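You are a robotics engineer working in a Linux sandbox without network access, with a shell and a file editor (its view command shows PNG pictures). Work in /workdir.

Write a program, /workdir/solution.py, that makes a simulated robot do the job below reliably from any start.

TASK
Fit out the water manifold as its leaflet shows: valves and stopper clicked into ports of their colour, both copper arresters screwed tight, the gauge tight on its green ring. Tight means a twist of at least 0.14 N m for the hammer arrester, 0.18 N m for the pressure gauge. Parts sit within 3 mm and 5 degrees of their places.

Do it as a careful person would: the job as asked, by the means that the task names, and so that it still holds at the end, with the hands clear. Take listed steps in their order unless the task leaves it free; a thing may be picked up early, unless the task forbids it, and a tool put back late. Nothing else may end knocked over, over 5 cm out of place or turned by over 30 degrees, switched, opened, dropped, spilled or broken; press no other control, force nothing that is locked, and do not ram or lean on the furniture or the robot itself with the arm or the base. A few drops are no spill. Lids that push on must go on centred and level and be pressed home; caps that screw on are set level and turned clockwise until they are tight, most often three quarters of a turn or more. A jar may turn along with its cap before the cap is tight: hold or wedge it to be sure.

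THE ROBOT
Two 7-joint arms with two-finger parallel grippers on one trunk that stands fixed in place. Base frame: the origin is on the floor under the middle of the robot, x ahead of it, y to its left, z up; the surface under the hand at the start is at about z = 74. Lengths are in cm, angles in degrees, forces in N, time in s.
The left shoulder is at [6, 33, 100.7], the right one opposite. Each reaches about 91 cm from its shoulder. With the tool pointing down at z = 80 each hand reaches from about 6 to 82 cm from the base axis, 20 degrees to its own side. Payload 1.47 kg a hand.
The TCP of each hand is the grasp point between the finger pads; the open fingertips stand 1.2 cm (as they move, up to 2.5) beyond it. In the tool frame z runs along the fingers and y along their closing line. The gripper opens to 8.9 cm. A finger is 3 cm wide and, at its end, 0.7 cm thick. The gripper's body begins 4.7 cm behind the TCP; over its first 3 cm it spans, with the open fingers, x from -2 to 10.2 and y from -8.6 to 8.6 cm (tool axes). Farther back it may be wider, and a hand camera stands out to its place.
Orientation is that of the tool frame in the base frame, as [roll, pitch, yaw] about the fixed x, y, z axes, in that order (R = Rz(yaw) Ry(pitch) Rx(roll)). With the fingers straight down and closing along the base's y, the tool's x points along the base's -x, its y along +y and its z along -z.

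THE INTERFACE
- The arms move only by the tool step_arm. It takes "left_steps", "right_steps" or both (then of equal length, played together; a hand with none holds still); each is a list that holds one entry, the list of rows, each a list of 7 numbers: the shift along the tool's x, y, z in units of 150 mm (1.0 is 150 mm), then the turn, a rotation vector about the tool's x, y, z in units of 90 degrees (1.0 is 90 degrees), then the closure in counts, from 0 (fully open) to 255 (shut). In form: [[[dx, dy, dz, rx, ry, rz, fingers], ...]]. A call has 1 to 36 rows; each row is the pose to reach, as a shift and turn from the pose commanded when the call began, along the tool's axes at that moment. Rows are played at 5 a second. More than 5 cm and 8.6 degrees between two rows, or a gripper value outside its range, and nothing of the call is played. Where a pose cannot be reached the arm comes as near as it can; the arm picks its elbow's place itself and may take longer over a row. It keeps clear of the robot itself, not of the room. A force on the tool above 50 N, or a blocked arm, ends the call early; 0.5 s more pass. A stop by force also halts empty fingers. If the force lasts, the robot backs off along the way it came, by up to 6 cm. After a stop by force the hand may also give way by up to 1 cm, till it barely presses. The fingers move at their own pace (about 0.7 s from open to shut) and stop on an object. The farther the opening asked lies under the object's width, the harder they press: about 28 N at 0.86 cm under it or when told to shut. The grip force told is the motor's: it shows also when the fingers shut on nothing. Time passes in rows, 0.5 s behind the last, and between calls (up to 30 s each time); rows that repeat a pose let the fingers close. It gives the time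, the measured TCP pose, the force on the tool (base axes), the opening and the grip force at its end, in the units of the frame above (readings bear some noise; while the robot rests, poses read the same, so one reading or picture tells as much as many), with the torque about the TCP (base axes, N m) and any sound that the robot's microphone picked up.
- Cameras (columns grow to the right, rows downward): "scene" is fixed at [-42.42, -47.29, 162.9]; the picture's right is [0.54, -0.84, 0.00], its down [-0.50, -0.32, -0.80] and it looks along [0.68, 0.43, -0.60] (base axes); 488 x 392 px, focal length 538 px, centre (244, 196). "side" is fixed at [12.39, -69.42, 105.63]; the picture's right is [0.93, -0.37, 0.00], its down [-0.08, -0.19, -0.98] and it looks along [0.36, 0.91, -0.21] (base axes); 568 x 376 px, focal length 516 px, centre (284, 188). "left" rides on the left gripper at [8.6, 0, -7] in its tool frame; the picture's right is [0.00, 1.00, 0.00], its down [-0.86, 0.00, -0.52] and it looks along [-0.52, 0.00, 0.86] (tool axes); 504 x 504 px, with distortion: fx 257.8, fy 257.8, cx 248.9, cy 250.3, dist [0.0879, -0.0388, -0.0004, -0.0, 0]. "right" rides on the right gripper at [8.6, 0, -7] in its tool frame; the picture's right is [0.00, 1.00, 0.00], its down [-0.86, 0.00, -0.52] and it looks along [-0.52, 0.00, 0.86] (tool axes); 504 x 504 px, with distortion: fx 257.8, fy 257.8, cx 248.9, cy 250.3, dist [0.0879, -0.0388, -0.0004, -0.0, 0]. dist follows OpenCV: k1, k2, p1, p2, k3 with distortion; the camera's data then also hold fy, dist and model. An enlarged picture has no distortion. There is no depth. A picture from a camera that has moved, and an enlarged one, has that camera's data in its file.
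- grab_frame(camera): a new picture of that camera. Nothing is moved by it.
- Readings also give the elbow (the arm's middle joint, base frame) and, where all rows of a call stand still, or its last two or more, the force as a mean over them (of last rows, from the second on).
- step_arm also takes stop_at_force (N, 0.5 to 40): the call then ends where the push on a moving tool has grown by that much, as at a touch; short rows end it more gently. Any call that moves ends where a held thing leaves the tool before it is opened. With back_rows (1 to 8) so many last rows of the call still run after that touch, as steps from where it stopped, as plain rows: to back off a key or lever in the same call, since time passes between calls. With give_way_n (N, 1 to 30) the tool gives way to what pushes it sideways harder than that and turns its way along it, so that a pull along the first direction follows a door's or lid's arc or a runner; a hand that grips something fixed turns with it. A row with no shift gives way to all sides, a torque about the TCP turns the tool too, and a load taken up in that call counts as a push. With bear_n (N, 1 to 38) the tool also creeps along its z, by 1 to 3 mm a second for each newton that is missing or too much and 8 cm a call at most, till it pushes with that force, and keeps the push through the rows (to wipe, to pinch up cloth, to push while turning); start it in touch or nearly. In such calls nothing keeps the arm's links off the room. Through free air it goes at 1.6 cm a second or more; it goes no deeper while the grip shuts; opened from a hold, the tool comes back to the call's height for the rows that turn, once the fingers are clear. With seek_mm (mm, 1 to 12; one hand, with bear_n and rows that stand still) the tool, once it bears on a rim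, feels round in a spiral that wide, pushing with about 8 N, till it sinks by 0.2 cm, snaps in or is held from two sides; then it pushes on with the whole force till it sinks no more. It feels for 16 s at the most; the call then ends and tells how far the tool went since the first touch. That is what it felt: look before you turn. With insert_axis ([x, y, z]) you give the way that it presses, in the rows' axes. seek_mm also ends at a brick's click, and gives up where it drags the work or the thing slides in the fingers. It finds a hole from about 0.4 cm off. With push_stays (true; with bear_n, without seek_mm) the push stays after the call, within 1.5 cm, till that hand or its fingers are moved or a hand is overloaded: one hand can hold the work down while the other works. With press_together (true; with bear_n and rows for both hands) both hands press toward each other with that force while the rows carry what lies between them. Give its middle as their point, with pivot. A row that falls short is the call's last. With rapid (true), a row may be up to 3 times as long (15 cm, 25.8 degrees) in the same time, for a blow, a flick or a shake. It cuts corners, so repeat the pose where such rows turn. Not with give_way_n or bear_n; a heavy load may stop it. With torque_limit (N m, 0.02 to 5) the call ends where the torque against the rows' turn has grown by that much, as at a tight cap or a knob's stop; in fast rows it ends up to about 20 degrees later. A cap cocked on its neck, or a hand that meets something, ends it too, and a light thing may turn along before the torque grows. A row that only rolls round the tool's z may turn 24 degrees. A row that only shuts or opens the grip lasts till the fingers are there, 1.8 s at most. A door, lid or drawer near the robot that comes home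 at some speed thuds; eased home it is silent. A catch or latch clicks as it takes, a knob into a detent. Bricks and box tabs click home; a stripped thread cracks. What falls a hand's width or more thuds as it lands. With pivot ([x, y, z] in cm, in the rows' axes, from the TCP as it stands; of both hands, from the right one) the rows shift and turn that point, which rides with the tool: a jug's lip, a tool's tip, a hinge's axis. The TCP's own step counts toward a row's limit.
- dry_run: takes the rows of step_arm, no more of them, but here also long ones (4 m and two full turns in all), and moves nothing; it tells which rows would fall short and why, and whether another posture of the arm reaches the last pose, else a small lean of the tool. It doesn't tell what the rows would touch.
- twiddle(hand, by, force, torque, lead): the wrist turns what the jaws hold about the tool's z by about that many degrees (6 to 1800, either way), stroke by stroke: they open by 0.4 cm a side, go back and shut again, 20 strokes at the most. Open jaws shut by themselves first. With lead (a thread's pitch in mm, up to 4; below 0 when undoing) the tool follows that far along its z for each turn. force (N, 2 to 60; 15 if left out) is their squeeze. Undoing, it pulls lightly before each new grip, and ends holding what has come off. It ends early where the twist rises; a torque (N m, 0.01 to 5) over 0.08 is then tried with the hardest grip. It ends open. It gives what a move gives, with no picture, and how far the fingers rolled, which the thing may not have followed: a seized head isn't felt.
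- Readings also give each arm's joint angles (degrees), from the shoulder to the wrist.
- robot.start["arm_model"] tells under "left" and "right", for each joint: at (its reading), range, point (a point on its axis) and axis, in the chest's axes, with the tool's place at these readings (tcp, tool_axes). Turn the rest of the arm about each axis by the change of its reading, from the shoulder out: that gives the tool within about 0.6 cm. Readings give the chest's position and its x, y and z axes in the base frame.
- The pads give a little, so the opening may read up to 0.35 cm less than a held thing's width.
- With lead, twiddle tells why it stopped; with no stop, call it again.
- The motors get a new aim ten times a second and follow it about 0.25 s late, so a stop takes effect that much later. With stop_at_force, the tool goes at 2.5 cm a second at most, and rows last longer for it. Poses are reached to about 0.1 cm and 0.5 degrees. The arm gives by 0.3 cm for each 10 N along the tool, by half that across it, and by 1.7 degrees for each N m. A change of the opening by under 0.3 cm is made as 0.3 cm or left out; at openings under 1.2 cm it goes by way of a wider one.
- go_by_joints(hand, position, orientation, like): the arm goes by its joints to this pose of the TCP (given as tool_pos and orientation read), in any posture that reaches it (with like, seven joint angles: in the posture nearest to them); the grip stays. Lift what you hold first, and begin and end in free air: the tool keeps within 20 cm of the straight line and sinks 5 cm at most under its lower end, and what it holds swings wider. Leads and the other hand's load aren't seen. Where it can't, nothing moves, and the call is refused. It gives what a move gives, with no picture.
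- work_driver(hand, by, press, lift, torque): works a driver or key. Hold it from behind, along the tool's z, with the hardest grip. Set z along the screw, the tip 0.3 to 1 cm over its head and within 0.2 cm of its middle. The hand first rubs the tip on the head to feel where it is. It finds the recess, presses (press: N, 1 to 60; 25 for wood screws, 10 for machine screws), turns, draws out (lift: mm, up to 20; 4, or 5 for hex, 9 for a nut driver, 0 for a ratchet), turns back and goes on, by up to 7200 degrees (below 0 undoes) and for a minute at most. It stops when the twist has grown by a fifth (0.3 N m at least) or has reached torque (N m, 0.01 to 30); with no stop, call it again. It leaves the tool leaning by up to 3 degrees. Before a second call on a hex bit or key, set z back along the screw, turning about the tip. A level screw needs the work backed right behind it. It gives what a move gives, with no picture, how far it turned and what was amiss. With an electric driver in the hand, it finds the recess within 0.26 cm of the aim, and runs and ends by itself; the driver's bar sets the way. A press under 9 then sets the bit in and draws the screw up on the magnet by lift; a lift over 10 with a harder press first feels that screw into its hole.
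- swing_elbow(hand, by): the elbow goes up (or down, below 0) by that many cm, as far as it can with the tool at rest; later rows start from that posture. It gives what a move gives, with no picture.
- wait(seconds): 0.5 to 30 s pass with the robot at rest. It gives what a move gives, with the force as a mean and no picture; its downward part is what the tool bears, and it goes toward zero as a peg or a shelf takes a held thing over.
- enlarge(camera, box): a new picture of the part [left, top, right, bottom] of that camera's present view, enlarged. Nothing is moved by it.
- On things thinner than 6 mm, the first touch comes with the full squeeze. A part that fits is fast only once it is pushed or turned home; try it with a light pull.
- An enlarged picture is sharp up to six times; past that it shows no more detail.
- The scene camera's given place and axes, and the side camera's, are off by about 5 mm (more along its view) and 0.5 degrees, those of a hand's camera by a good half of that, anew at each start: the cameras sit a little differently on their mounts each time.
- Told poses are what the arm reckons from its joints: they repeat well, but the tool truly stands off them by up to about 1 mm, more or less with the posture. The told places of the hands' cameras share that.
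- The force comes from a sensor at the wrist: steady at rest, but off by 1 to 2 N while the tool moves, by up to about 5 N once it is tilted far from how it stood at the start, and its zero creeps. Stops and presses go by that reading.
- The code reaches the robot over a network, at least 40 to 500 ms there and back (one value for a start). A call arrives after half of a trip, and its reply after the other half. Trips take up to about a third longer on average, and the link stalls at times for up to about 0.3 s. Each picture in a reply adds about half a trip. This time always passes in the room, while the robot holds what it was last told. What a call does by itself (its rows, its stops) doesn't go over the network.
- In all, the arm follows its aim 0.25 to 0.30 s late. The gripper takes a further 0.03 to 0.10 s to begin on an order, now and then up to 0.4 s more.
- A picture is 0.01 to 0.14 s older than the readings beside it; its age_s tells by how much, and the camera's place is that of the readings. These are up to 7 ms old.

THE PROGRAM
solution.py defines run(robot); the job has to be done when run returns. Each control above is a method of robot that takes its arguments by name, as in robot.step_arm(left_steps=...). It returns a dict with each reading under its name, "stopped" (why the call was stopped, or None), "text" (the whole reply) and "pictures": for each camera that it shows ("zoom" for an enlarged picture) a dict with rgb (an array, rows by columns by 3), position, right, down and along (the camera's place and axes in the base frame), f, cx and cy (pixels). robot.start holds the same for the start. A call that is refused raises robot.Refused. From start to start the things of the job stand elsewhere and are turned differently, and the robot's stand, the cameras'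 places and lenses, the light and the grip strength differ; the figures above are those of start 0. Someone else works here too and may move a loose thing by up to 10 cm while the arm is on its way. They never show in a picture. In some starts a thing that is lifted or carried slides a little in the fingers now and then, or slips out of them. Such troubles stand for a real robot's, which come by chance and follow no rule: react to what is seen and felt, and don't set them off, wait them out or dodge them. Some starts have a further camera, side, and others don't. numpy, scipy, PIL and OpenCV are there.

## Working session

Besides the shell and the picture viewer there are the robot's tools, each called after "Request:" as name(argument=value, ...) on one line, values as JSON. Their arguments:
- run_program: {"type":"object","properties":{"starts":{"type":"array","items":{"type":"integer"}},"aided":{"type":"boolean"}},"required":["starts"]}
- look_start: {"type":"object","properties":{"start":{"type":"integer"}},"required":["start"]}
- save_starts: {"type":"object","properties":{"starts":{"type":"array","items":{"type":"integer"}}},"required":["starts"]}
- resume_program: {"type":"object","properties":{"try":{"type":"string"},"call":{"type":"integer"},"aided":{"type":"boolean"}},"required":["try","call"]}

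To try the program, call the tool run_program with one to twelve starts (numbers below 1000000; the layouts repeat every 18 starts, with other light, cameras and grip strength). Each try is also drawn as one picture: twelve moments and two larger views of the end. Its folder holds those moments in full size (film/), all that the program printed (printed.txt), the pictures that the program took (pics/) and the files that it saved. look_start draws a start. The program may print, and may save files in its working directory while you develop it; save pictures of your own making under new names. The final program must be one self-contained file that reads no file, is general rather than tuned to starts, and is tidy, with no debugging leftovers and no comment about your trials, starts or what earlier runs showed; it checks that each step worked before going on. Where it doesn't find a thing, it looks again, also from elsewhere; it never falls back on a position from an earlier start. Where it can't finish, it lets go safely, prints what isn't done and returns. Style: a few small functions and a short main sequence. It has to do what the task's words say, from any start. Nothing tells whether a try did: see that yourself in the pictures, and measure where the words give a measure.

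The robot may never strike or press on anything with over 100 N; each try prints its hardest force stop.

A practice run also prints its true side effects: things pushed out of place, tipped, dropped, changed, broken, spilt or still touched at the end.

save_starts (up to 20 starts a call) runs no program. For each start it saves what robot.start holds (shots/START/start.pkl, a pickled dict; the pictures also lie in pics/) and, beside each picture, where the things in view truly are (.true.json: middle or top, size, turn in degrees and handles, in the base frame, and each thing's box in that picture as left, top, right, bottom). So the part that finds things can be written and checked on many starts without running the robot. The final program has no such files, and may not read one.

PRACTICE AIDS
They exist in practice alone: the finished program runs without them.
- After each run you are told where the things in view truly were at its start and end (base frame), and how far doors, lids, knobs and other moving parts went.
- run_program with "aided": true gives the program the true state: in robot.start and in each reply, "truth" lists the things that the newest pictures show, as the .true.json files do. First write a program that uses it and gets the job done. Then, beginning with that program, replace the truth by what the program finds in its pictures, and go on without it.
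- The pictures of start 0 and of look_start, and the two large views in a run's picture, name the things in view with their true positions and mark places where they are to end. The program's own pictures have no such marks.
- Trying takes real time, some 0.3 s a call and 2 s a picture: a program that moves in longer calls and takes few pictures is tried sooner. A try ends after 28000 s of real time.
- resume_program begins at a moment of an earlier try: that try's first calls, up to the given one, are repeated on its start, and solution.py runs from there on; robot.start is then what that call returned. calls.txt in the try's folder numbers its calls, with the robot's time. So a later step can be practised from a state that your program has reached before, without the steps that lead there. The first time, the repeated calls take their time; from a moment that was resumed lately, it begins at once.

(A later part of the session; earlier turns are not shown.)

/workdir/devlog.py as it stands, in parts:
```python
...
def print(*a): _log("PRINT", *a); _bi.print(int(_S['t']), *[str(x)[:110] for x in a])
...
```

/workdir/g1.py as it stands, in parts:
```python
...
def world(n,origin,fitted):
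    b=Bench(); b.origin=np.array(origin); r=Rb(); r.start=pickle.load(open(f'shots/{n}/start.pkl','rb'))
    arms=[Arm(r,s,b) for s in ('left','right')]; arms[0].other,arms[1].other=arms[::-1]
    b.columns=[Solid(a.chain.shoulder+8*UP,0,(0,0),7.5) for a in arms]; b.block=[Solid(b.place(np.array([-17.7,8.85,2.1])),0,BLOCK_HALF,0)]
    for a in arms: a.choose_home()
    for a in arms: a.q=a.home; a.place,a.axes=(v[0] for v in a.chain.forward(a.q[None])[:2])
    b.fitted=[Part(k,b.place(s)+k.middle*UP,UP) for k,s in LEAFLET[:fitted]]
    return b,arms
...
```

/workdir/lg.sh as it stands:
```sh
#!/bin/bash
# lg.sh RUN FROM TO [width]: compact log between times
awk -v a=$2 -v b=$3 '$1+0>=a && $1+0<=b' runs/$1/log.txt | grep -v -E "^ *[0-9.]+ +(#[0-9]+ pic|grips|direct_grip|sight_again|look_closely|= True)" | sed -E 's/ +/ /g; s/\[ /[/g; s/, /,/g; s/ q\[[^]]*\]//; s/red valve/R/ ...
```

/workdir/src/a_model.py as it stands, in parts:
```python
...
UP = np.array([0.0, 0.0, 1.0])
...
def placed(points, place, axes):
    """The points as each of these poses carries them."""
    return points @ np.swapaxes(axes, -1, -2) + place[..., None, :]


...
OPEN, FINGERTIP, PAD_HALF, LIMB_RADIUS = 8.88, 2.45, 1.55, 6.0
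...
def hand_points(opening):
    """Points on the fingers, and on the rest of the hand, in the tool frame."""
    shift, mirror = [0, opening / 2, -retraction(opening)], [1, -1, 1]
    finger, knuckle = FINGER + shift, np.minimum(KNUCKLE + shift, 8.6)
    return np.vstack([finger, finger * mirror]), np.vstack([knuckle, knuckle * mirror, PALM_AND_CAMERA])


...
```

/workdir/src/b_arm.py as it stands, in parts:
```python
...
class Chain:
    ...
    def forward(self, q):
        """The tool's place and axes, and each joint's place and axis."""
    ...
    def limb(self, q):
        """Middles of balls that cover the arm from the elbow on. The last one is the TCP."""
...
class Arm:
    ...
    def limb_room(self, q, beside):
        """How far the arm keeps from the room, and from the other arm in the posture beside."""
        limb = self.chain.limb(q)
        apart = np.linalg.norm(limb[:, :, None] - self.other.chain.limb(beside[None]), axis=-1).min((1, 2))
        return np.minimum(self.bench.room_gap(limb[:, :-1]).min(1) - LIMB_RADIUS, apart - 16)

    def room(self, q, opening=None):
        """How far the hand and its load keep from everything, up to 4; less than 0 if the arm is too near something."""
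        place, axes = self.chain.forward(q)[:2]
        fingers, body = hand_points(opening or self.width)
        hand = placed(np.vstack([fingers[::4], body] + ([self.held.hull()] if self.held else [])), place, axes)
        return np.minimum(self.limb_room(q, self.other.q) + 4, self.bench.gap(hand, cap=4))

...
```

```bash
cd /workdir; cat > h3.py <<'E'
from h2 import *
ok=[m for m in M if m['q1'] is not None and m['dt']]
def seg(p,a,b):
    t=np.clip(((p-a)*(b-a)).sum(-1)/((b-a)**2).sum(-1),0,1); return np.linalg.norm(p-a-t[...,None]*(b-a),axis=-1)
def feats(ch,q):
    tcp,tool,pts,ax=ch.forward(q); f,b=hand_points(OPEN); hand=placed(np.vstack([f[::6],b]),tcp,tool); limb=ch.limb(q)
    sh=ch.shoulder; col=seg(hand,sh-30*UP,sh+1e-3*UP).min(1); up=seg(hand,pts[:,None,1],pts[:,None,2]).min(1)
    fore=seg(hand[:,-60:],pts[:,None,3],pts[:,None,4]).min(1)
    w=np.concatenate([pts[:,4:5],pts[:,6:7],limb[:,3:4]],1); wr=np.minimum(seg(w,sh-30*UP,sh+1e-3*UP).min(1),seg(w,pts[:,None,1],pts[:,None,2]).min(1))
    return col,up,fore,wr
for m in M:
    path=np.linspace(m['q0'],m['q'],25); m['f']=np.array([x.min() for x in feats(m['ch'],path)]); m['fe']=np.array([x[-1] for x in feats(m['ch'],path)])
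    p=m['ch'].forward(path)[0]; m['len']=np.linalg.norm(np.diff(p,axis=0),axis=1).sum(); m['sag']=p[[0,-1],2].min()-p[:,2].min()
for m in ok: m['d']=np.abs(m['q1']-m['q0'])
if __name__=='__main__':
    A=np.array([[1,m['d'].max()] for m in ok]); y=np.array([m['dt'] for m in ok])
    for lo in range(0,320,30):
        s=[m for m in ok if lo<=m['d'].max()<lo+30]
        if s: print(lo,len(s),np.round(np.percentile([m['dt']*10 for m in s],[0,10,50,90,98,100])))
    print('REFUSED')
    for m in M:
        if m['q1'] is None: print(m['side'][0],m['q0'],m['q'],m['f'],m['fe'],f"sag{m['sag']:.1f}",m['stop'][:22])
    print('ok feature percentiles',np.percentile([m['f']*10 for m in ok],[0,0.5,2,5,10],axis=0))
E
python h3.py
```

```text
0 31 [11. 13. 16. 17. 20. 22.]
30 307 [14. 17. 20. 24. 28. 32.]
60 462 [20. 22. 25. 28. 32. 35.]
90 245 [26. 28. 31. 34. 36. 41.]
120 212 [32. 33. 36. 39. 43. 47.]
150 120 [38. 39. 42. 45. 49. 50.]
180 55 [43. 45. 48. 51. 53. 53.]
210 71 [50. 51. 54. 57. 58. 64.]
240 49 [55. 58. 60. 63. 64. 64.]
270 22 [62. 63. 65. 67. 71. 72.]
300 5 [68. 69. 73. 74. 74. 74.]
REFUSED
r [ -7. -34.  11. 158.  83.  60. -68.] [ -15.  -39.   35.  176.  168.   21. -147.] [18. 20. 10. 12.] [18. 20. 10. 12.] sag0.0 it found no way there;
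r [ -12.  -37.   24.  167.  126.   41. -107.] [ -15.  -39.   35.  176.  168.   21. -147.] [18. 20. 10. 12.] [18. 20. 10. 12.] sag0.0 it found no way there;
r [ -13.  -38.   29.  171.  147.   31. -128.] [ -15.  -39.   35.  176.  168.   21. -147.] [18. 20. 10. 12.] [18. 20. 10. 12.] sag0.0 it found no way there;
r [  1. -43.  19. 157.  36.  64.  60.] [ 21. -35.  35. 175.  67.   7. 139.] [19. 20. 10. 16.] [19. 22. 10. 16.] sag0.0 it found no way there;
r [ 11. -39.  27. 166.  51.  36.  99.] [ 21. -35.  35. 175.  67.   7. 139.] [19. 22. 10. 16.] [19. 22. 10. 16.] sag0.0 it found no way there;
r [ 15. -38.  32. 170.  59.  22. 120.] [ 21. -35.  35. 175.  67.   7. 139.] [19. 22. 10. 16.] [19. 22. 10. 16.] sag0.0 it found no way there;
r [-27. -13.   9. 172. -64. -11.  89.] [ -89.  -11.    0.  168. -147.  -57.   20.] [ 4.  7. 10. 12.] [ 4.  7. 13. 12.] sag0.0 it found no way there;
r [ -56.  -12.    3.  171. -105.  -34.   54.] [ -89.  -11.    0.  168. -147.  -57.   20.] [ 4.  7. 11. 12.] [ 4.  7. 13. 12.] sag0.0 it found no way there;
r [ -70.  -12.   -2.  170. -126.  -45.   37.] [ -89.  -11.    0.  168. -147.  -57.   20.] [ 4.  7. 12. 12.] [ 4.  7. 13. 12.] sag0.0 it found no way there;
l [  1. -55.  -0. 152.  59.  60. -81.] [ 11. -48.  35. 175.  82.  48.  80.] [18. 18. 10. 17.] [18. 18. 11. 17.] sag0.0 it found no way there;
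l [  7. -51.  16. 164.  70.  53.   0.] [ 11. -48.  35. 175.  82.  48.  80.] [18. 18. 11. 17.] [18. 18. 11. 17.] sag0.0 it found no way there;
l [  9. -50.  26. 169.  76.  51.  40.] [ 11. -48.  35. 175.  82.  48.  80.] [18. 18. 11. 17.] [18. 18. 11. 17.] sag0.0 it found no way there;
l [ -0. -17.   9. 153. -45.  18. -36.] [ -30.  -18.    0.  176. -128.  -53.   27.] [ 7.  9. 12. 13.] [ 7.  9. 13. 13.] sag1.2 it found no way there;
l [-14. -18.   4. 164. -88. -16.  -3.] [ -30.  -18.    0.  176. -128.  -53.   27.] [ 7.  9. 13. 13.] [ 7.  9. 13. 13.] sag1.2 it found no way there;
l [ -21.  -18.    1.  170. -108.  -34.   11.] [ -30.  -18.    0.  176. -128.  -53.   27.] [ 7.  9. 13. 13.] [ 7.  9. 13. 13.] sag0.0 it found no way there;
r [   2.  -16.    7.  159.  -28.  -26. -112.] [ -50.  -15.    0.  170. -143.  -56. -156.] [ 6.  7. 10. 12.] [ 6.  7. 10. 12.] sag0.0 it found no way there;
r [ -23.  -15.    2.  164.  -86.  -40. -133.] [ -50.  -15.    0.  170. -143.  -56. -156.] [ 6.  7. 10. 12.] [ 6.  7. 10. 12.] sag0.0 it found no way there;
r [ -35.  -15.   -1.  167. -114.  -48. -145.] [ -50.  -15.    0.  170. -143.  -56. -156.] [ 6.  7. 10. 12.] [ 6.  7. 10. 12.] sag0.0 it found no way there;
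l [-16. -48.  -0. 170.  -5.  60. -58.] [ 23. -58.   0. 176. -22.  82. -45.] [ 6.  9. 11. 16.] [ 6.  9. 12. 16.] sag0.5 it found no way there;
l [  4. -53.  -0. 173. -14.  71. -51.] [ 23. -58.   0. 176. -22.  82. -45.] [ 6.  9. 11. 16.] [ 6.  9. 12. 16.] sag0.0 it found no way there;
l [ 13. -56.  -1. 174. -18.  77. -48.] [ 23. -58.   0. 176. -22.  82. -45.] [ 6.  9. 12. 16.] [ 6.  9. 12. 16.] sag0.0 it found no way there;
r [ 75.  -4.  -4. 119.  55. -25.  61.] [104.   8.   0. 175.  95. -57.   3.] [13. 15. 11. 15.] [13. 15. 13. 15.] sag0.4 it found no way there;
r [ 79.   2.   9. 148.  74. -42.  33.] [104.   8.   0. 175.  95. -57.   3.] [13. 15. 12. 15.] [13. 15. 13. 15.] sag0.4 it found no way there;
r [ 82.   5.  14. 162.  83. -50.  19.] [104.   8.   0. 175.  95. -57.   3.] [13. 15. 13. 15.] [13. 15. 13. 15.] sag0.5 it found no way there;
ok feature percentiles [[ 64.  69.  81. 116.]
 [ 76.  95.  84. 144.]
 [ 92. 110.  88. 161.]
 [118. 130.  92. 166.]
 [145. 157.  96. 172.]]
```

```bash
cd /workdir; cat > h4.py <<'E'
from g1 import *
np.set_printoptions(precision=1,suppress=True,linewidth=200)
b,arms=world(48,[46.01,9.63,74.],0); l,r=arms
for q in ([25.7,-66.1,13.2,142.8,-17,84,35.3],[25,-52.3,-7.4,133.2,48.7,73.6,-42.4],[-10,-30,3,162,-13,45,87],[-17,-30,0,161,-8,48,88]):
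    q=np.array([q],float); lb=l.chain.limb(q)[0]; p,a=l.chain.forward(q)[:2]; h=placed(np.vstack(hand_points(OPEN)),p,a)[0]
    print('limb room',l.limb_room(q,r.home),'ball',lb[:,1].argmax(),lb[lb[:,1].argmax()],'hand maxy',h[h[:,1].argmax()],'room',l.room(q,OPEN),'tcp',p)
E
python h4.py
```

```text
limb room [-1.3] ball 0 [-18.1  44.6 112.5] hand maxy [ 21.4  32.1 120. ] room [2.7] tcp [[ 27.1  25.2 114. ]]
limb room [-0.6] ball 7 [-11.1  43.9 122.5] hand maxy [ 29.9  26.  128.1] room [3.4] tcp [[ 28.4  10.  125.5]]
limb room [4.] ball 10 [35.  39.9 87.6] hand maxy [34.3 49.3 96. ] room [0.] tcp [[35.  39.9 87.6]]
limb room [0.3] ball 10 [33.2 43.2 87.6] hand maxy [32.7 53.4 95.2] room [-4.] tcp [[33.2 43.2 87.6]]
```

```bash
cd /workdir; ./lg.sh 027_start51 700 795 190 | grep -v -E "prior|go_b|seated|= False|fit <B \[-3"; echo; ./lg.sh 027_start50 615 660 190 | grep -v -E "prior|go_b|seated|= False|fit <B \[-3"
```

```text
 701.6 = <B [-10.7 7.31 1.42] [0.32 0.95 -0. ] 0.75 err[0.14 0.03 0.09] tilt90/90> (1.5s)
 701.6 = [8]<right c149 [-11.83 6.17 3.83] yaw-19 tilt45 w4.7/5.5> (3.6s)
 701.6 pick <right c149 [-11.83 6.17 3.83] yaw-19 tilt45 w4.7/5.5> <B [-10.7 7.31 1.42] [0.32 0.95 -0. ] 0.75 err[0.14 0.03 0.09] tilt90/90>
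 708.2 #393 step r [-16.06 12.31 17.29] [-179.9,-0.1,0.1] w5.47 F[-0.3,-0.7,0.2] T0.0 
 715.7 #395 step r [-11.66 6.11 4.26] [179.7,-45.3,-18.8] w5.47 F[1.7,-1.0,0.7] T0.12 saf6 STOP 
 715.7 PRINT B,attempt 1: the fingers met something at the B
 717.5 #396 step r [-11.88 6.07 14.7 ] [179.8,-45.2,-18.9] w5.47 F[0.3,-0.9,0.3] T0.09 
 720.3 #398 step r [-14.27 -0.35 18.84] [180.0,-29.9,-30.0] w8.9 F[0.2,-0.6,0.4] T0.04 
 722.5 fit <B [-4.33 -2.26 7.57] [-0.27 -0.04 0.96] 0.27 err[-0.46 -5.14 -0.24] tilt16/0>
 726.6 = <B [-10.74 7.32 1.39] [0.31 0.95 0.02] 0.75 err[0.12 0.03 0.02] tilt89/90> (1.6s)
 726.6 = [20]<right c141 [-11.56 6.07 3.66] yaw162 tilt-30 w4.7/5.1> (3.4s)
 726.6 pick <right c141 [-11.56 6.07 3.66] yaw162 tilt-30 w4.7/5.1> <B [-10.74 7.32 1.39] [0.31 0.95 0.02] 0.75 err[0.12 0.03 0.02] tilt89/90>
 733.1 #406 step r [-22.56 5.86 13.95] [180.0,-30.1,0.2] w5.09 F[0.1,-0.6,0.4] T0.06 
 742.8 #408 step r [-11.42 6.18 4.45] [179.5,30.4,161.9] w5.09 F[1.0,-0.6,1.4] T0.13 saf6 STOP 
 742.8 PRINT B,attempt 2: the fingers met something at the B
 744.7 #409 step r [-11.43 6.13 15. ] [-180.0,29.8,162.1] w5.09 F[-0.2,-0.5,0.6] T0.06 
 747.9 #411 step r [0.36 -4.42 22.23] [-179.8,-0.1,90.0] w8.9 F[-0.4,-0.7,0.1] T0.0 
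 750.1 fit <B [-4.19 -1.79 6.51] [-0.21 0.06 0.98] 0.19 err[-0.43 -4.81 -1.33] tilt12/0>
 754.2 = <B [-10.76 7.31 1.39] [0.29 0.96 0.02] 0.72 err[0.12 -0.09 0.04] tilt89/90> (1.8s)
 754.2 = [12]<right c183 [-11.44 6.01 3.46] yaw163 tilt-30 w4.7/6.1> (3.7s)
 754.2 pick <right c183 [-11.44 6.01 3.46] yaw163 tilt-30 w4.7/6.1> <B [-10.76 7.31 1.39] [0.29 0.96 0.02] 0.72 err[0.12 -0.09 0.04] tilt89/90>
 761.3 #419 step r [-4.73 1.11 17.25] [-179.9,-0.2,89.8] w6.08 F[-0.4,-0.5,0.0] T0.01 
 768.3 #421 step r [-11.35 6.04 4.24] [179.5,30.3,162.9] w6.08 F[1.5,0.1,0.9] T0.07 saf6 STOP 
 768.3 PRINT B,attempt 3: the fingers met something at the B
 770.2 #422 step r [-11.34 6.02 14.7 ] [-179.9,30.2,163.2] w6.08 F[0.1,-0.6,0.6] T0.05 
 773.4 #424 step r [0.34 -4.4 22.21] [-179.9,0.0,90.1] w8.9 F[-0.3,-0.4,0.0] T0.01 
 775.6 fit <B [-4.19 -2.8 7.66] [-0.32 -0.15 0.93] 0.20 err[-0.26 -5.52 -0.11] tilt21/0>
 779.9 = <B [-10.73 7.29 1.39] [0.31 0.95 0.01] 0.75 err[0.12 -0.11 0.05] tilt90/90> (1.7s)
 779.9 = [20]<right c165 [-10.53 7.47 3.48] yaw42 tilt15 w3.5/3.9> (3.5s)
 779.9 pick <right c165 [-10.53 7.47 3.48] yaw42 tilt15 w3.5/3.9> <B [-10.73 7.29 1.39] [0.31 0.95 0.01] 0.75 err[0.12 -0.11 0.05] tilt90/90>
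 786.6 #432 step r [-4.72 1.06 17.26] [179.9,-0.2,89.9] w3.9 F[-0.3,-0.2,0.5] T0.01 
 793.6 #434 step r [-10.33 7.4 3.67] [-179.9,-15.1,41.8] w3.87 F[2.6,-0.4,2.9] T-0.01 saf6 
 794.8 #435 step r [-10.32 7.25 3.56] [179.9,-15.1,41.8] w3.17 F[1.9,-3.0,3.7] T-0.06 

 615.1 #313 step l [-9.48 6.51 17.28] [-179.9,-0.1,30.0] w8.87 F[-0.5,-0.1,-0.6] T-0.01 
 617.4 = <B [-10.93 10.88 1.42] [-1. -0.05 -0.02] 0.78 err[-0. 0.09 0.03] tilt91/93> (1.6s)
 617.4 = [9]<right c141 [-11.92 10.84 3.75] yaw3 tilt50 w2.8/3.6> (3.5s)
 617.4 = <right c141 [-11.92 10.84 3.75] yaw3 tilt50 w2.8/3.6> (0.1s)
 617.4 pick <right c141 [-11.92 10.84 3.75] yaw3 tilt50 w2.8/3.6> <B [-10.93 10.88 1.42] [-1. -0.05 -0.02] 0.78 err[-0. 0.09 0.03] tilt91/93>
 624.6 #317 step r [-20.15 -47.57 44.05] [180.0,0.2,-0.1] w3.59 F[-0.1,0.3,-0.3] T0.0 
 631.4 fit <B [-11. 10.83 1.24] [-1. -0.05 -0.09] 0.83 err[-0.08 0.03 -0.05] tilt95/93>
 633.2 #322 step r [-11.92 10.82 14.13] [179.9,-50.2,2.8] w3.59 F[0.0,0.1,-0.1] T0.0 saf6 
 633.2 PRINT B,attempt 1: the fingers met something at the B
 647.0 = <B [-15.25 -25.18 1.58] [0.95 0.21 0.24] 0.79 err[0.16 0.05 -0.07] tilt76/78> (1.5s)
 647.0 = [113]<left c0 [-15.18 -25.16 2.75] yaw13 tilt0 w2.8/4.2> (0.2s)
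 647.0 = <left c27 [-14.74 -25.06 3.38] yaw13 tilt-40 w2.8/4.2> (0.6s)
 647.0 pick <left c27 [-14.74 -25.06 3.38] yaw13 tilt-40 w2.8/4.2> <B [-15.25 -25.18 1.58] [0.95 0.21 0.24] 0.79 err[0.16 0.05 -0.07] tilt76/78>
 651.5 #333 step l [-23.15 -20.58 17.05] [180.0,0.1,-89.8] w4.24 F[-0.3,-0.1,-0.7] T-0.01 
 653.9 fit <B [-15.43 -25.08 1.67] [0.92 0.21 0.33] 0.76 err[0.02 0.13 -0.12] tilt71/78>
 659.7 #336 step l [-14.7 -25.05 3.37] [-179.7,40.1,12.9] w4.24 F[-0.7,-0.2,-0.5] T-0.03 saf6 
```

```bash
cd /workdir; ./lg.sh 027_start70 770 821 190 | grep -v -E "prior" | head -50; echo; ./lg.sh 027_start48 297 350 190 | grep -v -E "prior"
```

```text
 770.9 #441 go_b l [-7.34 17.75 17.68] [179.8,0.0,30.1] w0.0 dq1 
 772.3 #442 step l [-7.35 17.73 17.64] [179.9,0.0,30.0] w8.88 F[0.4,0.9,-0.4] T-0.01 
 774.2 #444 go_b l [-16.55 11.85 15.67] [-179.8,-15.2,-0.2] w8.88 dq4 
 774.2 = <B [-5.6 19.63 1.57] [0.51 0.84 -0.17] 0.72 err[-0.07 0.03 -0.04] tilt100/101> (1.7s)
 774.2 = [28]<left c37 [-7.02 18.84 3.76] yaw-31 tilt0 w4.7/6.1> (0.4s)
 774.2 pick <left c37 [-7.02 18.84 3.76] yaw-31 tilt0 w4.7/6.1> <B [-5.6 19.63 1.57] [0.51 0.84 -0.17] 0.72 err[-0.07 0.03 -0.04] tilt100/101>
 777.3 #446 step l [-16.49 11.88 15.7 ] [-179.8,-15.1,-0.1] w6.08 F[0.4,0.3,-0.1] T-0.02 
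 779.1 #447 go_b l [-7.01 18.8 14.26] [179.9,0.0,-31.3] w6.08 dq1 
 779.1 fit <B [-5.59 19.67 1.4 ] [0.53 0.84 -0.15] 0.72 err[-0.08 0.07 -0.24] tilt99/101>
 784.3 #449 step l [-7.02 18.87 3.77] [-180.0,-0.1,-31.2] w6.08 F[0.3,0.7,-0.1] T-0.02 saf6 
 785.9 #450 step l [-7.02 18.83 3.8 ] [-180.0,0.0,-31.4] w4.87 F[-0.3,1.1,0.3] T-0.04 
 787.4 #451 step l [-7.04 18.78 5.72] [-180.0,-0.1,-31.4] w4.87 F[0.0,0.6,-1.0] T-0.03 saf12 
 788.8 #452 step l [-7.01 18.86 13.25] [-179.9,-0.3,-31.4] w0.0 F[0.2,0.6,-0.4] T-0.02 stopped in row 4 (left hand): the held thing left the tool 
 788.8 PRINT B,attempt 1: the B slipped out of the fingers
 788.8 seated <B [-3.4 -2.25 7.78] [0. 0. 1.] 1.00 err[-0.03 -5.14 -0.12] tilt0/0> 0.90
 790.7 #453 go_b l [-5.22 7.48 20.13] [-179.9,-14.8,-29.8] w0.0 dq1 
 793.0 #454 step l [-5.28 7.34 20.13] [-179.9,-14.8,-29.8] w8.88 F[0.5,0.2,-0.2] T-0.03 
 795.2 #456 go_b l [-15.4 -2.77 20.15] [179.9,-14.9,-30.0] w8.88 dq4 
 795.2 fit <B [-4.22 -2.47 7.14] [-0.14 -0.22 0.97] 0.19 err[-0.65 -5.05 -0.71] tilt15/0>
 795.2 = False (0.5s)
 795.2 scan [-7.01 18.86 13.25]
 797.8 #458 go_b l [-14.42 14.05 21.54] [-179.8,-0.1,-29.9] w8.88 dq2 
 799.3 #460 go_b l [-11.14 26.44 21.54] [179.8,0.1,-0.2] w8.88 dq0 
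 802.9 #463 go_b l [-12.77 17.67 18.19] [180.0,0.2,-29.7] w8.88 dq1 
 802.9 = <B [-5.34 20.72 0.96] [0.01 0.01 -1. ] 0.65 err[0.03 0. 0.04] tilt179/180> (1.3s)
 802.9 = [77]<left c28 [-4.94 21.41 2.83] yaw60 tilt0 w2.8/4.2> (1.3s)
 802.9 pick <left c104 [-5.65 20.72 2.9 ] yaw0 tilt45 w2.8/3.2> <B [-5.34 20.72 0.96] [0.01 0.01 -1. ] 0.65 err[0.03 0. 0.04] tilt179/180>
 807.3 #465 step l [-12.78 17.65 18.18] [180.0,0.2,-30.0] w3.19 F[0.2,0.3,-0.2] T-0.01 
 809.9 #466 go_b l [-5.5 19.4 12.79] [178.5,-24.6,-9.7] w3.19 dq0 
 811.5 #467 go_b l [-5.67 20.73 13.38] [-179.9,-45.0,-0.3] w3.19 dq1 
 811.5 fit <B [-5.33 20.81 1.12] [-0.01 0.01 -1. ] 0.93 err[0.06 0.1 0.21] tilt179/180>
 816.6 #469 step l [-5.68 20.7 2.95] [-179.9,-45.0,-0.3] w3.19 F[0.7,-0.4,0.0] T0.02 saf6 
 817.7 #470 step l [-5.69 20.71 2.94] [-179.9,-45.0,-0.3] w2.69 F[0.6,-0.5,-0.1] T0.02 
 819.1 #471 step l [-5.64 20.7 4.93] [-179.8,-45.0,-0.4] w2.69 F[0.5,-0.5,-1.3] T0.01 saf12 
 820.6 #472 step l [-5.72 20.68 13.39] [-179.9,-44.9,-0.3] w2.69 F[0.9,-0.5,-0.8] T0.03 
 820.6 lay_down left
 820.6 PRINT B,attempt 2: no place to put the B down
 820.6 lay_down left
 820.6 PRINT B,attempt 3: no place to put the B down
 820.6 lay_down left
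 820.6 PRINT B,attempt 4: no place to put the B down
 820.6 lay_down left
 820.6 PRINT B,attempt 5: no place to put the B down
 820.6 lay_down left
 820.6 PRINT B,attempt 6: no place to put the B down
 820.6 lay_down left
 820.6 PRINT B,attempt 7: no place to put the B down
 820.6 lay_down left
 820.6 PRINT B,attempt 8: no place to put the B down
 820.6 lay_down left

 298.2 #163 go_b l [-18.14 26.71 17.01] [179.9,0.2,150.1] w8.88 dq2 
 298.2 = <R [-16.65 31.31 1.65] [0.95 0.19 0.24] 0.78 err[0.03 -0.01 -0.01] tilt76/78> (2.1s)
 298.2 = [20]<left c39 [-17.93 30.62 2.89] yaw-79 tilt-15 w4.7/6.1> (0.2s)
 298.2 = <left c88 [-17.04 31.23 2.99] yaw11 tilt-15 w2.8/4.2> (0.1s)
 298.2 pick <left c88 [-17.04 31.23 2.99] yaw11 tilt-15 w2.8/4.2> <R [-16.65 31.31 1.65] [0.95 0.19 0.24] 0.78 err[0.03 -0.01 -0.01] tilt76/78>
 302.1 #165 step l [-18.12 26.71 17.02] [179.9,0.2,150.0] w4.25 F[0.0,-0.2,-0.1] T0.02 
 304.9 #166 go_b l [-17.31 28.28 14.8 ] [-165.6,-6.9,58.9] w4.25 dq1 
 307.2 #167 go_b l [-17.09 31.25 13.51] [180.0,15.1,11.6] w4.25 dq1 
 307.2 fit <R [-16.74 31.29 1.49] [0.96 0.18 0.24] 0.73 err[-0.06 -0.01 -0.16] tilt76/78>
 312.7 #169 step l [-17.05 31.24 3. ] [-179.9,15.1,11.6] w4.25 F[0.4,-0.4,-0.5] T0.01 saf6 
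 313.9 #170 step l [-17.05 31.24 3.01] [-179.9,15.1,11.6] w2.83 F[0.2,-0.2,-0.4] T0.01 
 315.4 #171 step l [-17.02 31.25 5.02] [-179.9,15.0,11.6] w2.83 F[-0.2,-0.2,-0.6] T0.01 saf12 
 317.0 #172 step l [-17.05 31.21 13.5 ] [-179.9,15.1,11.6] w2.83 F[0.1,-0.2,-0.9] T0.01 
 317.0 insert left <R [3.4 -2.25 7.78] [0. 0. 1.] 1.00 err[0. -10.43 -0.07] tilt0/0>
 319.5 #173 go_b l [0.22 19.47 17.24] [-166.3,-36.1,-21.3] w2.83 dq1 
 321.3 #174 go_b l [2.16 -1.66 18.68] [-179.7,-60.9,-30.4] w2.83 dq1 
 321.3 sight_held left
 323.8 #175 go_b r [14.76 -22.04 31.82] [179.9,14.8,-59.8] w8.83 dq2 
 323.8 fit <R [3.46 -2.33 18.97] [0.02 0.02 1. ] 0.67 err[0.03 -0.13 0.23] tilt2/2>
 323.8 PRINT R,attempt 1: the R can't be seated from this grip
 323.8 lay_down left
 327.5 #178 go_b r [-19.95 -42.69 43.99] [179.9,-0.3,-0.1] w8.83 dq0 
 329.5 #179 go_b l [0.99 -14.33 17.27] [150.3,-27.1,7.9] w2.83 dq5 
 331.9 #180 go_b l [-11.33 -26.14 13.61] [180.0,28.6,29.8] w2.83 dq3 
 336.9 #181 step l [-11.27 -26.13 3. ] [179.9,28.5,29.8] w2.83 F[0.1,-0.8,-1.0] T-0.02 saf4 
 338.0 #182 step l [-11.26 -26.14 3.01] [179.9,28.5,29.8] w4.2 F[0.0,-0.6,-0.7] T-0.01 
 339.8 #183 step l [-11.24 -26.15 13.57] [179.8,28.4,29.8] w4.2 F[0.5,-0.4,-0.7] T-0.01 
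 339.8 seated <R [3.4 -2.25 7.78] [0. 0. 1.] 1.00 err[0. -10.43 -0.07] tilt0/0> 0.90
 342.2 #184 go_b l [5.48 -6.06 22.07] [180.0,-0.1,59.7] w4.2 dq0 
 344.3 #185 step l [5.52 -5.9 22.18] [179.9,-0.1,60.2] w8.88 F[0.0,-0.1,0.1] T0.03 
 346.2 #187 go_b l [-7.37 -7.81 20.12] [179.9,-15.1,60.2] w8.88 dq6 
 346.2 fit <R [3.97 -1.74 6.75] [0.26 0.16 0.95] 0.25 err[0.19 -10.14 -1.02] tilt18/0>
 346.2 = False (0.5s)
 350.0 #189 go_b l [-20.05 23.35 44.01] [179.9,0.0,-0.1] w8.88 dq0 
```

```bash
cd /workdir; ./lg.sh 027_start54 715 800 170 | grep -v -E "prior s|go_b" | head -60; sed -n '1,75p' src/d_parts.py | grep -n -A12 "def underside"
```

```text
 715.4 = <B [-25.16 -7.45 1.45] [-0.92 0.4 0.05] 0.77 err[0.02 0.04 -0.06] tilt87/90> (1.5s)
 715.4 = [97]<left c7 [-23.84 -8.03 3.03] yaw-114 tilt0 w4.7/6.1> (0.2s)
 715.4 = <left c61 [-25.91 -7.12 3.13] yaw-24 tilt50 w2.8/4.2> (0.6s)
 715.4 pick <left c61 [-25.91 -7.12 3.13] yaw-24 tilt50 w2.8/4.2> <B [-25.16 -7.45 1.45] [-0.92 0.4 0.05] 0.77 err[0.02 0.04 -0.06] tilt87/90>
 718.9 #417 step l [-29.76 -8.28 17.63] [-180.0,15.1,-89.9] w4.2 F[0.2,-0.5,0.2] T0.01 
 722.9 fit <B [-25.01 -7.48 1.32] [-0.91 0.42 0.02] 0.81 err[0.16 -0.02 -0.14] tilt89/90>
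 728.0 #421 step l [-25.87 -7.11 3.09] [179.9,-50.0,-23.4] w4.2 F[-0.2,-0.2,0.9] T0.04 saf6 
 729.5 #422 step l [-25.87 -7.1 3.09] [179.9,-50.0,-23.5] w2.83 F[-0.1,-0.1,0.5] T0.05 
 730.9 #423 step l [-25.97 -7.1 5.08] [179.9,-50.0,-23.5] w2.83 F[-0.5,-0.3,0.1] T0.06 saf12 
 732.4 #424 step l [-25.95 -7.1 13.65] [179.9,-49.9,-23.5] w2.83 F[-0.1,0.0,-0.2] T0.03 
 732.4 insert left <B [-3.4 2.95 7.78] [0. 0. 1.] 1.00 err[-0.04 -5.18 -0.11] tilt0/0>
 737.9 sight_held left
 740.4 fit <B [-3.47 2.88 18.75] [-0.02 -0.04 1. ] 0.51 err[0.03 0.11 -0.03] tilt3/3>
 740.4 HELD prior <B [-3.36 3.01 18.84] [-0. -0. 1.] 1.00 err[0.1 0.18 0.06] tilt0/3> seen <B [-3.45 2.87 18.75] [-0.03 -0.04 1. ] 1.00 err[0.05 0.1 -0.03] tilt3/3>
 748.2 #433 step l [-4.07 1.65 10.32] [-179.9,35.1,-119.9] w2.83 F[0.0,-0.5,0.5] T0.04 saf4 STOP 
 752.1 #434 step l [-3.97 1.81 9.81] [179.5,36.0,-119.8] w2.83 F[0.4,-0.8,1.0] T0.03 {'bear_n': 8,'seek_mm': 5} row 2 (left hand): it sank and bears again,or is held from
 753.1 #435 step l [-3.98 1.81 9.8 ] [179.5,36.0,-119.8] w4.2 F[-0.1,-0.6,0.0] T0.04 
 754.7 #436 step l [-4.02 1.8 20.22] [179.6,35.9,-119.8] w4.2 F[-0.7,-0.6,0.1] T-0.02 
 754.7 fasten <B [-3.4 2.95 7.78] [0. 0. 1.] 1.00 err[-0.24 -0.18 -1.31] tilt0/7>
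 754.7 press [-3.4 2.95 8.67] 31
 756.1 #437 step l [-4. 1.78 20.27] [179.6,36.0,-119.8] w0.0 F[-0.6,-0.8,0.3] T-0.02 
 761.3 #439 step l [-3.35 2.86 12.46] [-180.0,0.1,0.1] w0.0 F[-0.1,-0.4,0.2] T0.0 saf3 w STOP 
 762.5 #440 step l [-3.41 2.96 17.73] [-180.0,0.0,0.0] w0.0 F[0.0,-0.7,0.4] T0.01 
 762.5 = 83.97 (0.2s)
 762.5 = False (0.2s)
 762.5 PRINT B,attempt 1: it is not home
 765.0 #442 step l [-5.62 -0.69 22.1 ] [-180.0,0.0,0.0] w8.88 F[0.0,-0.4,0.3] T0.0 
 766.7 = <B [-3.02 3.22 8.92] [0.1 0.05 0.99] 0.74 err[0. 0.01 -0.15] tilt6/6> (1.7s)
 766.7 = [317]<left c0 [-3.02 3.22 9.6 ] yaw60 tilt0 w2.8/4.2> (1.4s)
 766.7 = <left c0 [-3.02 3.22 9.6 ] yaw105 tilt0 w2.8/4.2> (0.1s)
 766.7 pick <left c0 [-3.02 3.22 9.6 ] yaw105 tilt0 w2.8/4.2> <B [-3.02 3.22 8.92] [0.1 0.05 0.99] 0.74 err[0. 0.01 -0.15] tilt6/6>
 771.1 #446 step l [-13.62 9.45 20.1 ] [180.0,-15.0,-0.1] w4.2 F[-0.1,-0.9,0.0] T0.04 
 773.8 fit <B [-3.06 3.28 8.92] [0.04 0.06 1. ] 0.78 err[0.05 0.05 -0.16] tilt4/6>
 778.9 #449 step l [-3.06 3.22 9.59] [-180.0,-0.1,104.9] w4.2 F[-0.2,-0.6,0.3] T0.01 saf6 
 780.4 #450 step l [-3.05 3.22 9.61] [179.9,-0.1,104.9] w3.0 F[0.2,-0.6,0.8] T0.01 
 781.8 #451 step l [-2.97 3.23 11.6 ] [179.9,-0.1,104.9] w3.0 F[0.1,-1.0,-0.2] T0.0 saf12 
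 783.2 #452 step l [-3.02 3.23 20.07] [180.0,-0.1,104.8] w3.0 F[0.4,-0.8,-0.2] T0.01 
 783.2 insert left <B [-3.4 2.95 7.78] [0. 0. 1.] 1.00 err[-0.04 -5.18 -0.11] tilt0/0>
 783.2 sight_held left
 785.6 fit <B [-3. 3.3 19.46] [0.08 0.05 1. ] 0.60 err[0.05 0.09 -0.02] tilt5/7>
 785.6 HELD prior <B [-3.02 3.23 19.4 ] [-0.01 0.02 1. ] 1.00 err[0.15 0.07 -0.08] tilt1/7> seen <B [-3.02 3.23 19.4 ] [-0.01 0.02 1. ] 1.00 err[0.15 0.07 -0.08] tilt1/7>
 793.7 #457 step l [-3.32 2.94 9.91] [179.9,-1.3,104.9] w2.97 F[-0.2,-0.8,0.1] T0.01 saf4 STOP 
55:def underside(kind, heads, axes, up=UP):
56-    """The height of the part's lowest point, along that direction."""
57-    rise = axes @ up
58-    lean = np.sqrt(np.maximum(1 - rise ** 2, 0))
59-    return heads @ up + np.min([(h - kind.middle) * rise - r * lean for r, low, top, _ in kind.cylinders for h in (low, top)], 0)
60-
61-
62-def best_fit(kind, poses, views, penalty):
63-    """The best matching part near any of these poses."""
64-    score = lambda p, slack: match(kind, p[:, :3], p[:, 3:], views, slack) - penalty(p[:, :3], p[:, 3:])
65-    poses = climb(score, poses, 0.3, 0.2, np.geomspace(0.2, 0.07, 8))
66-    poses = climb(score, poses[np.argsort(-score(poses, 0.07))[:2]], 0.12, 0.08, np.geomspace(0.08, 0.04, 12))
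67-    scores = score(poses, 0.06)
```

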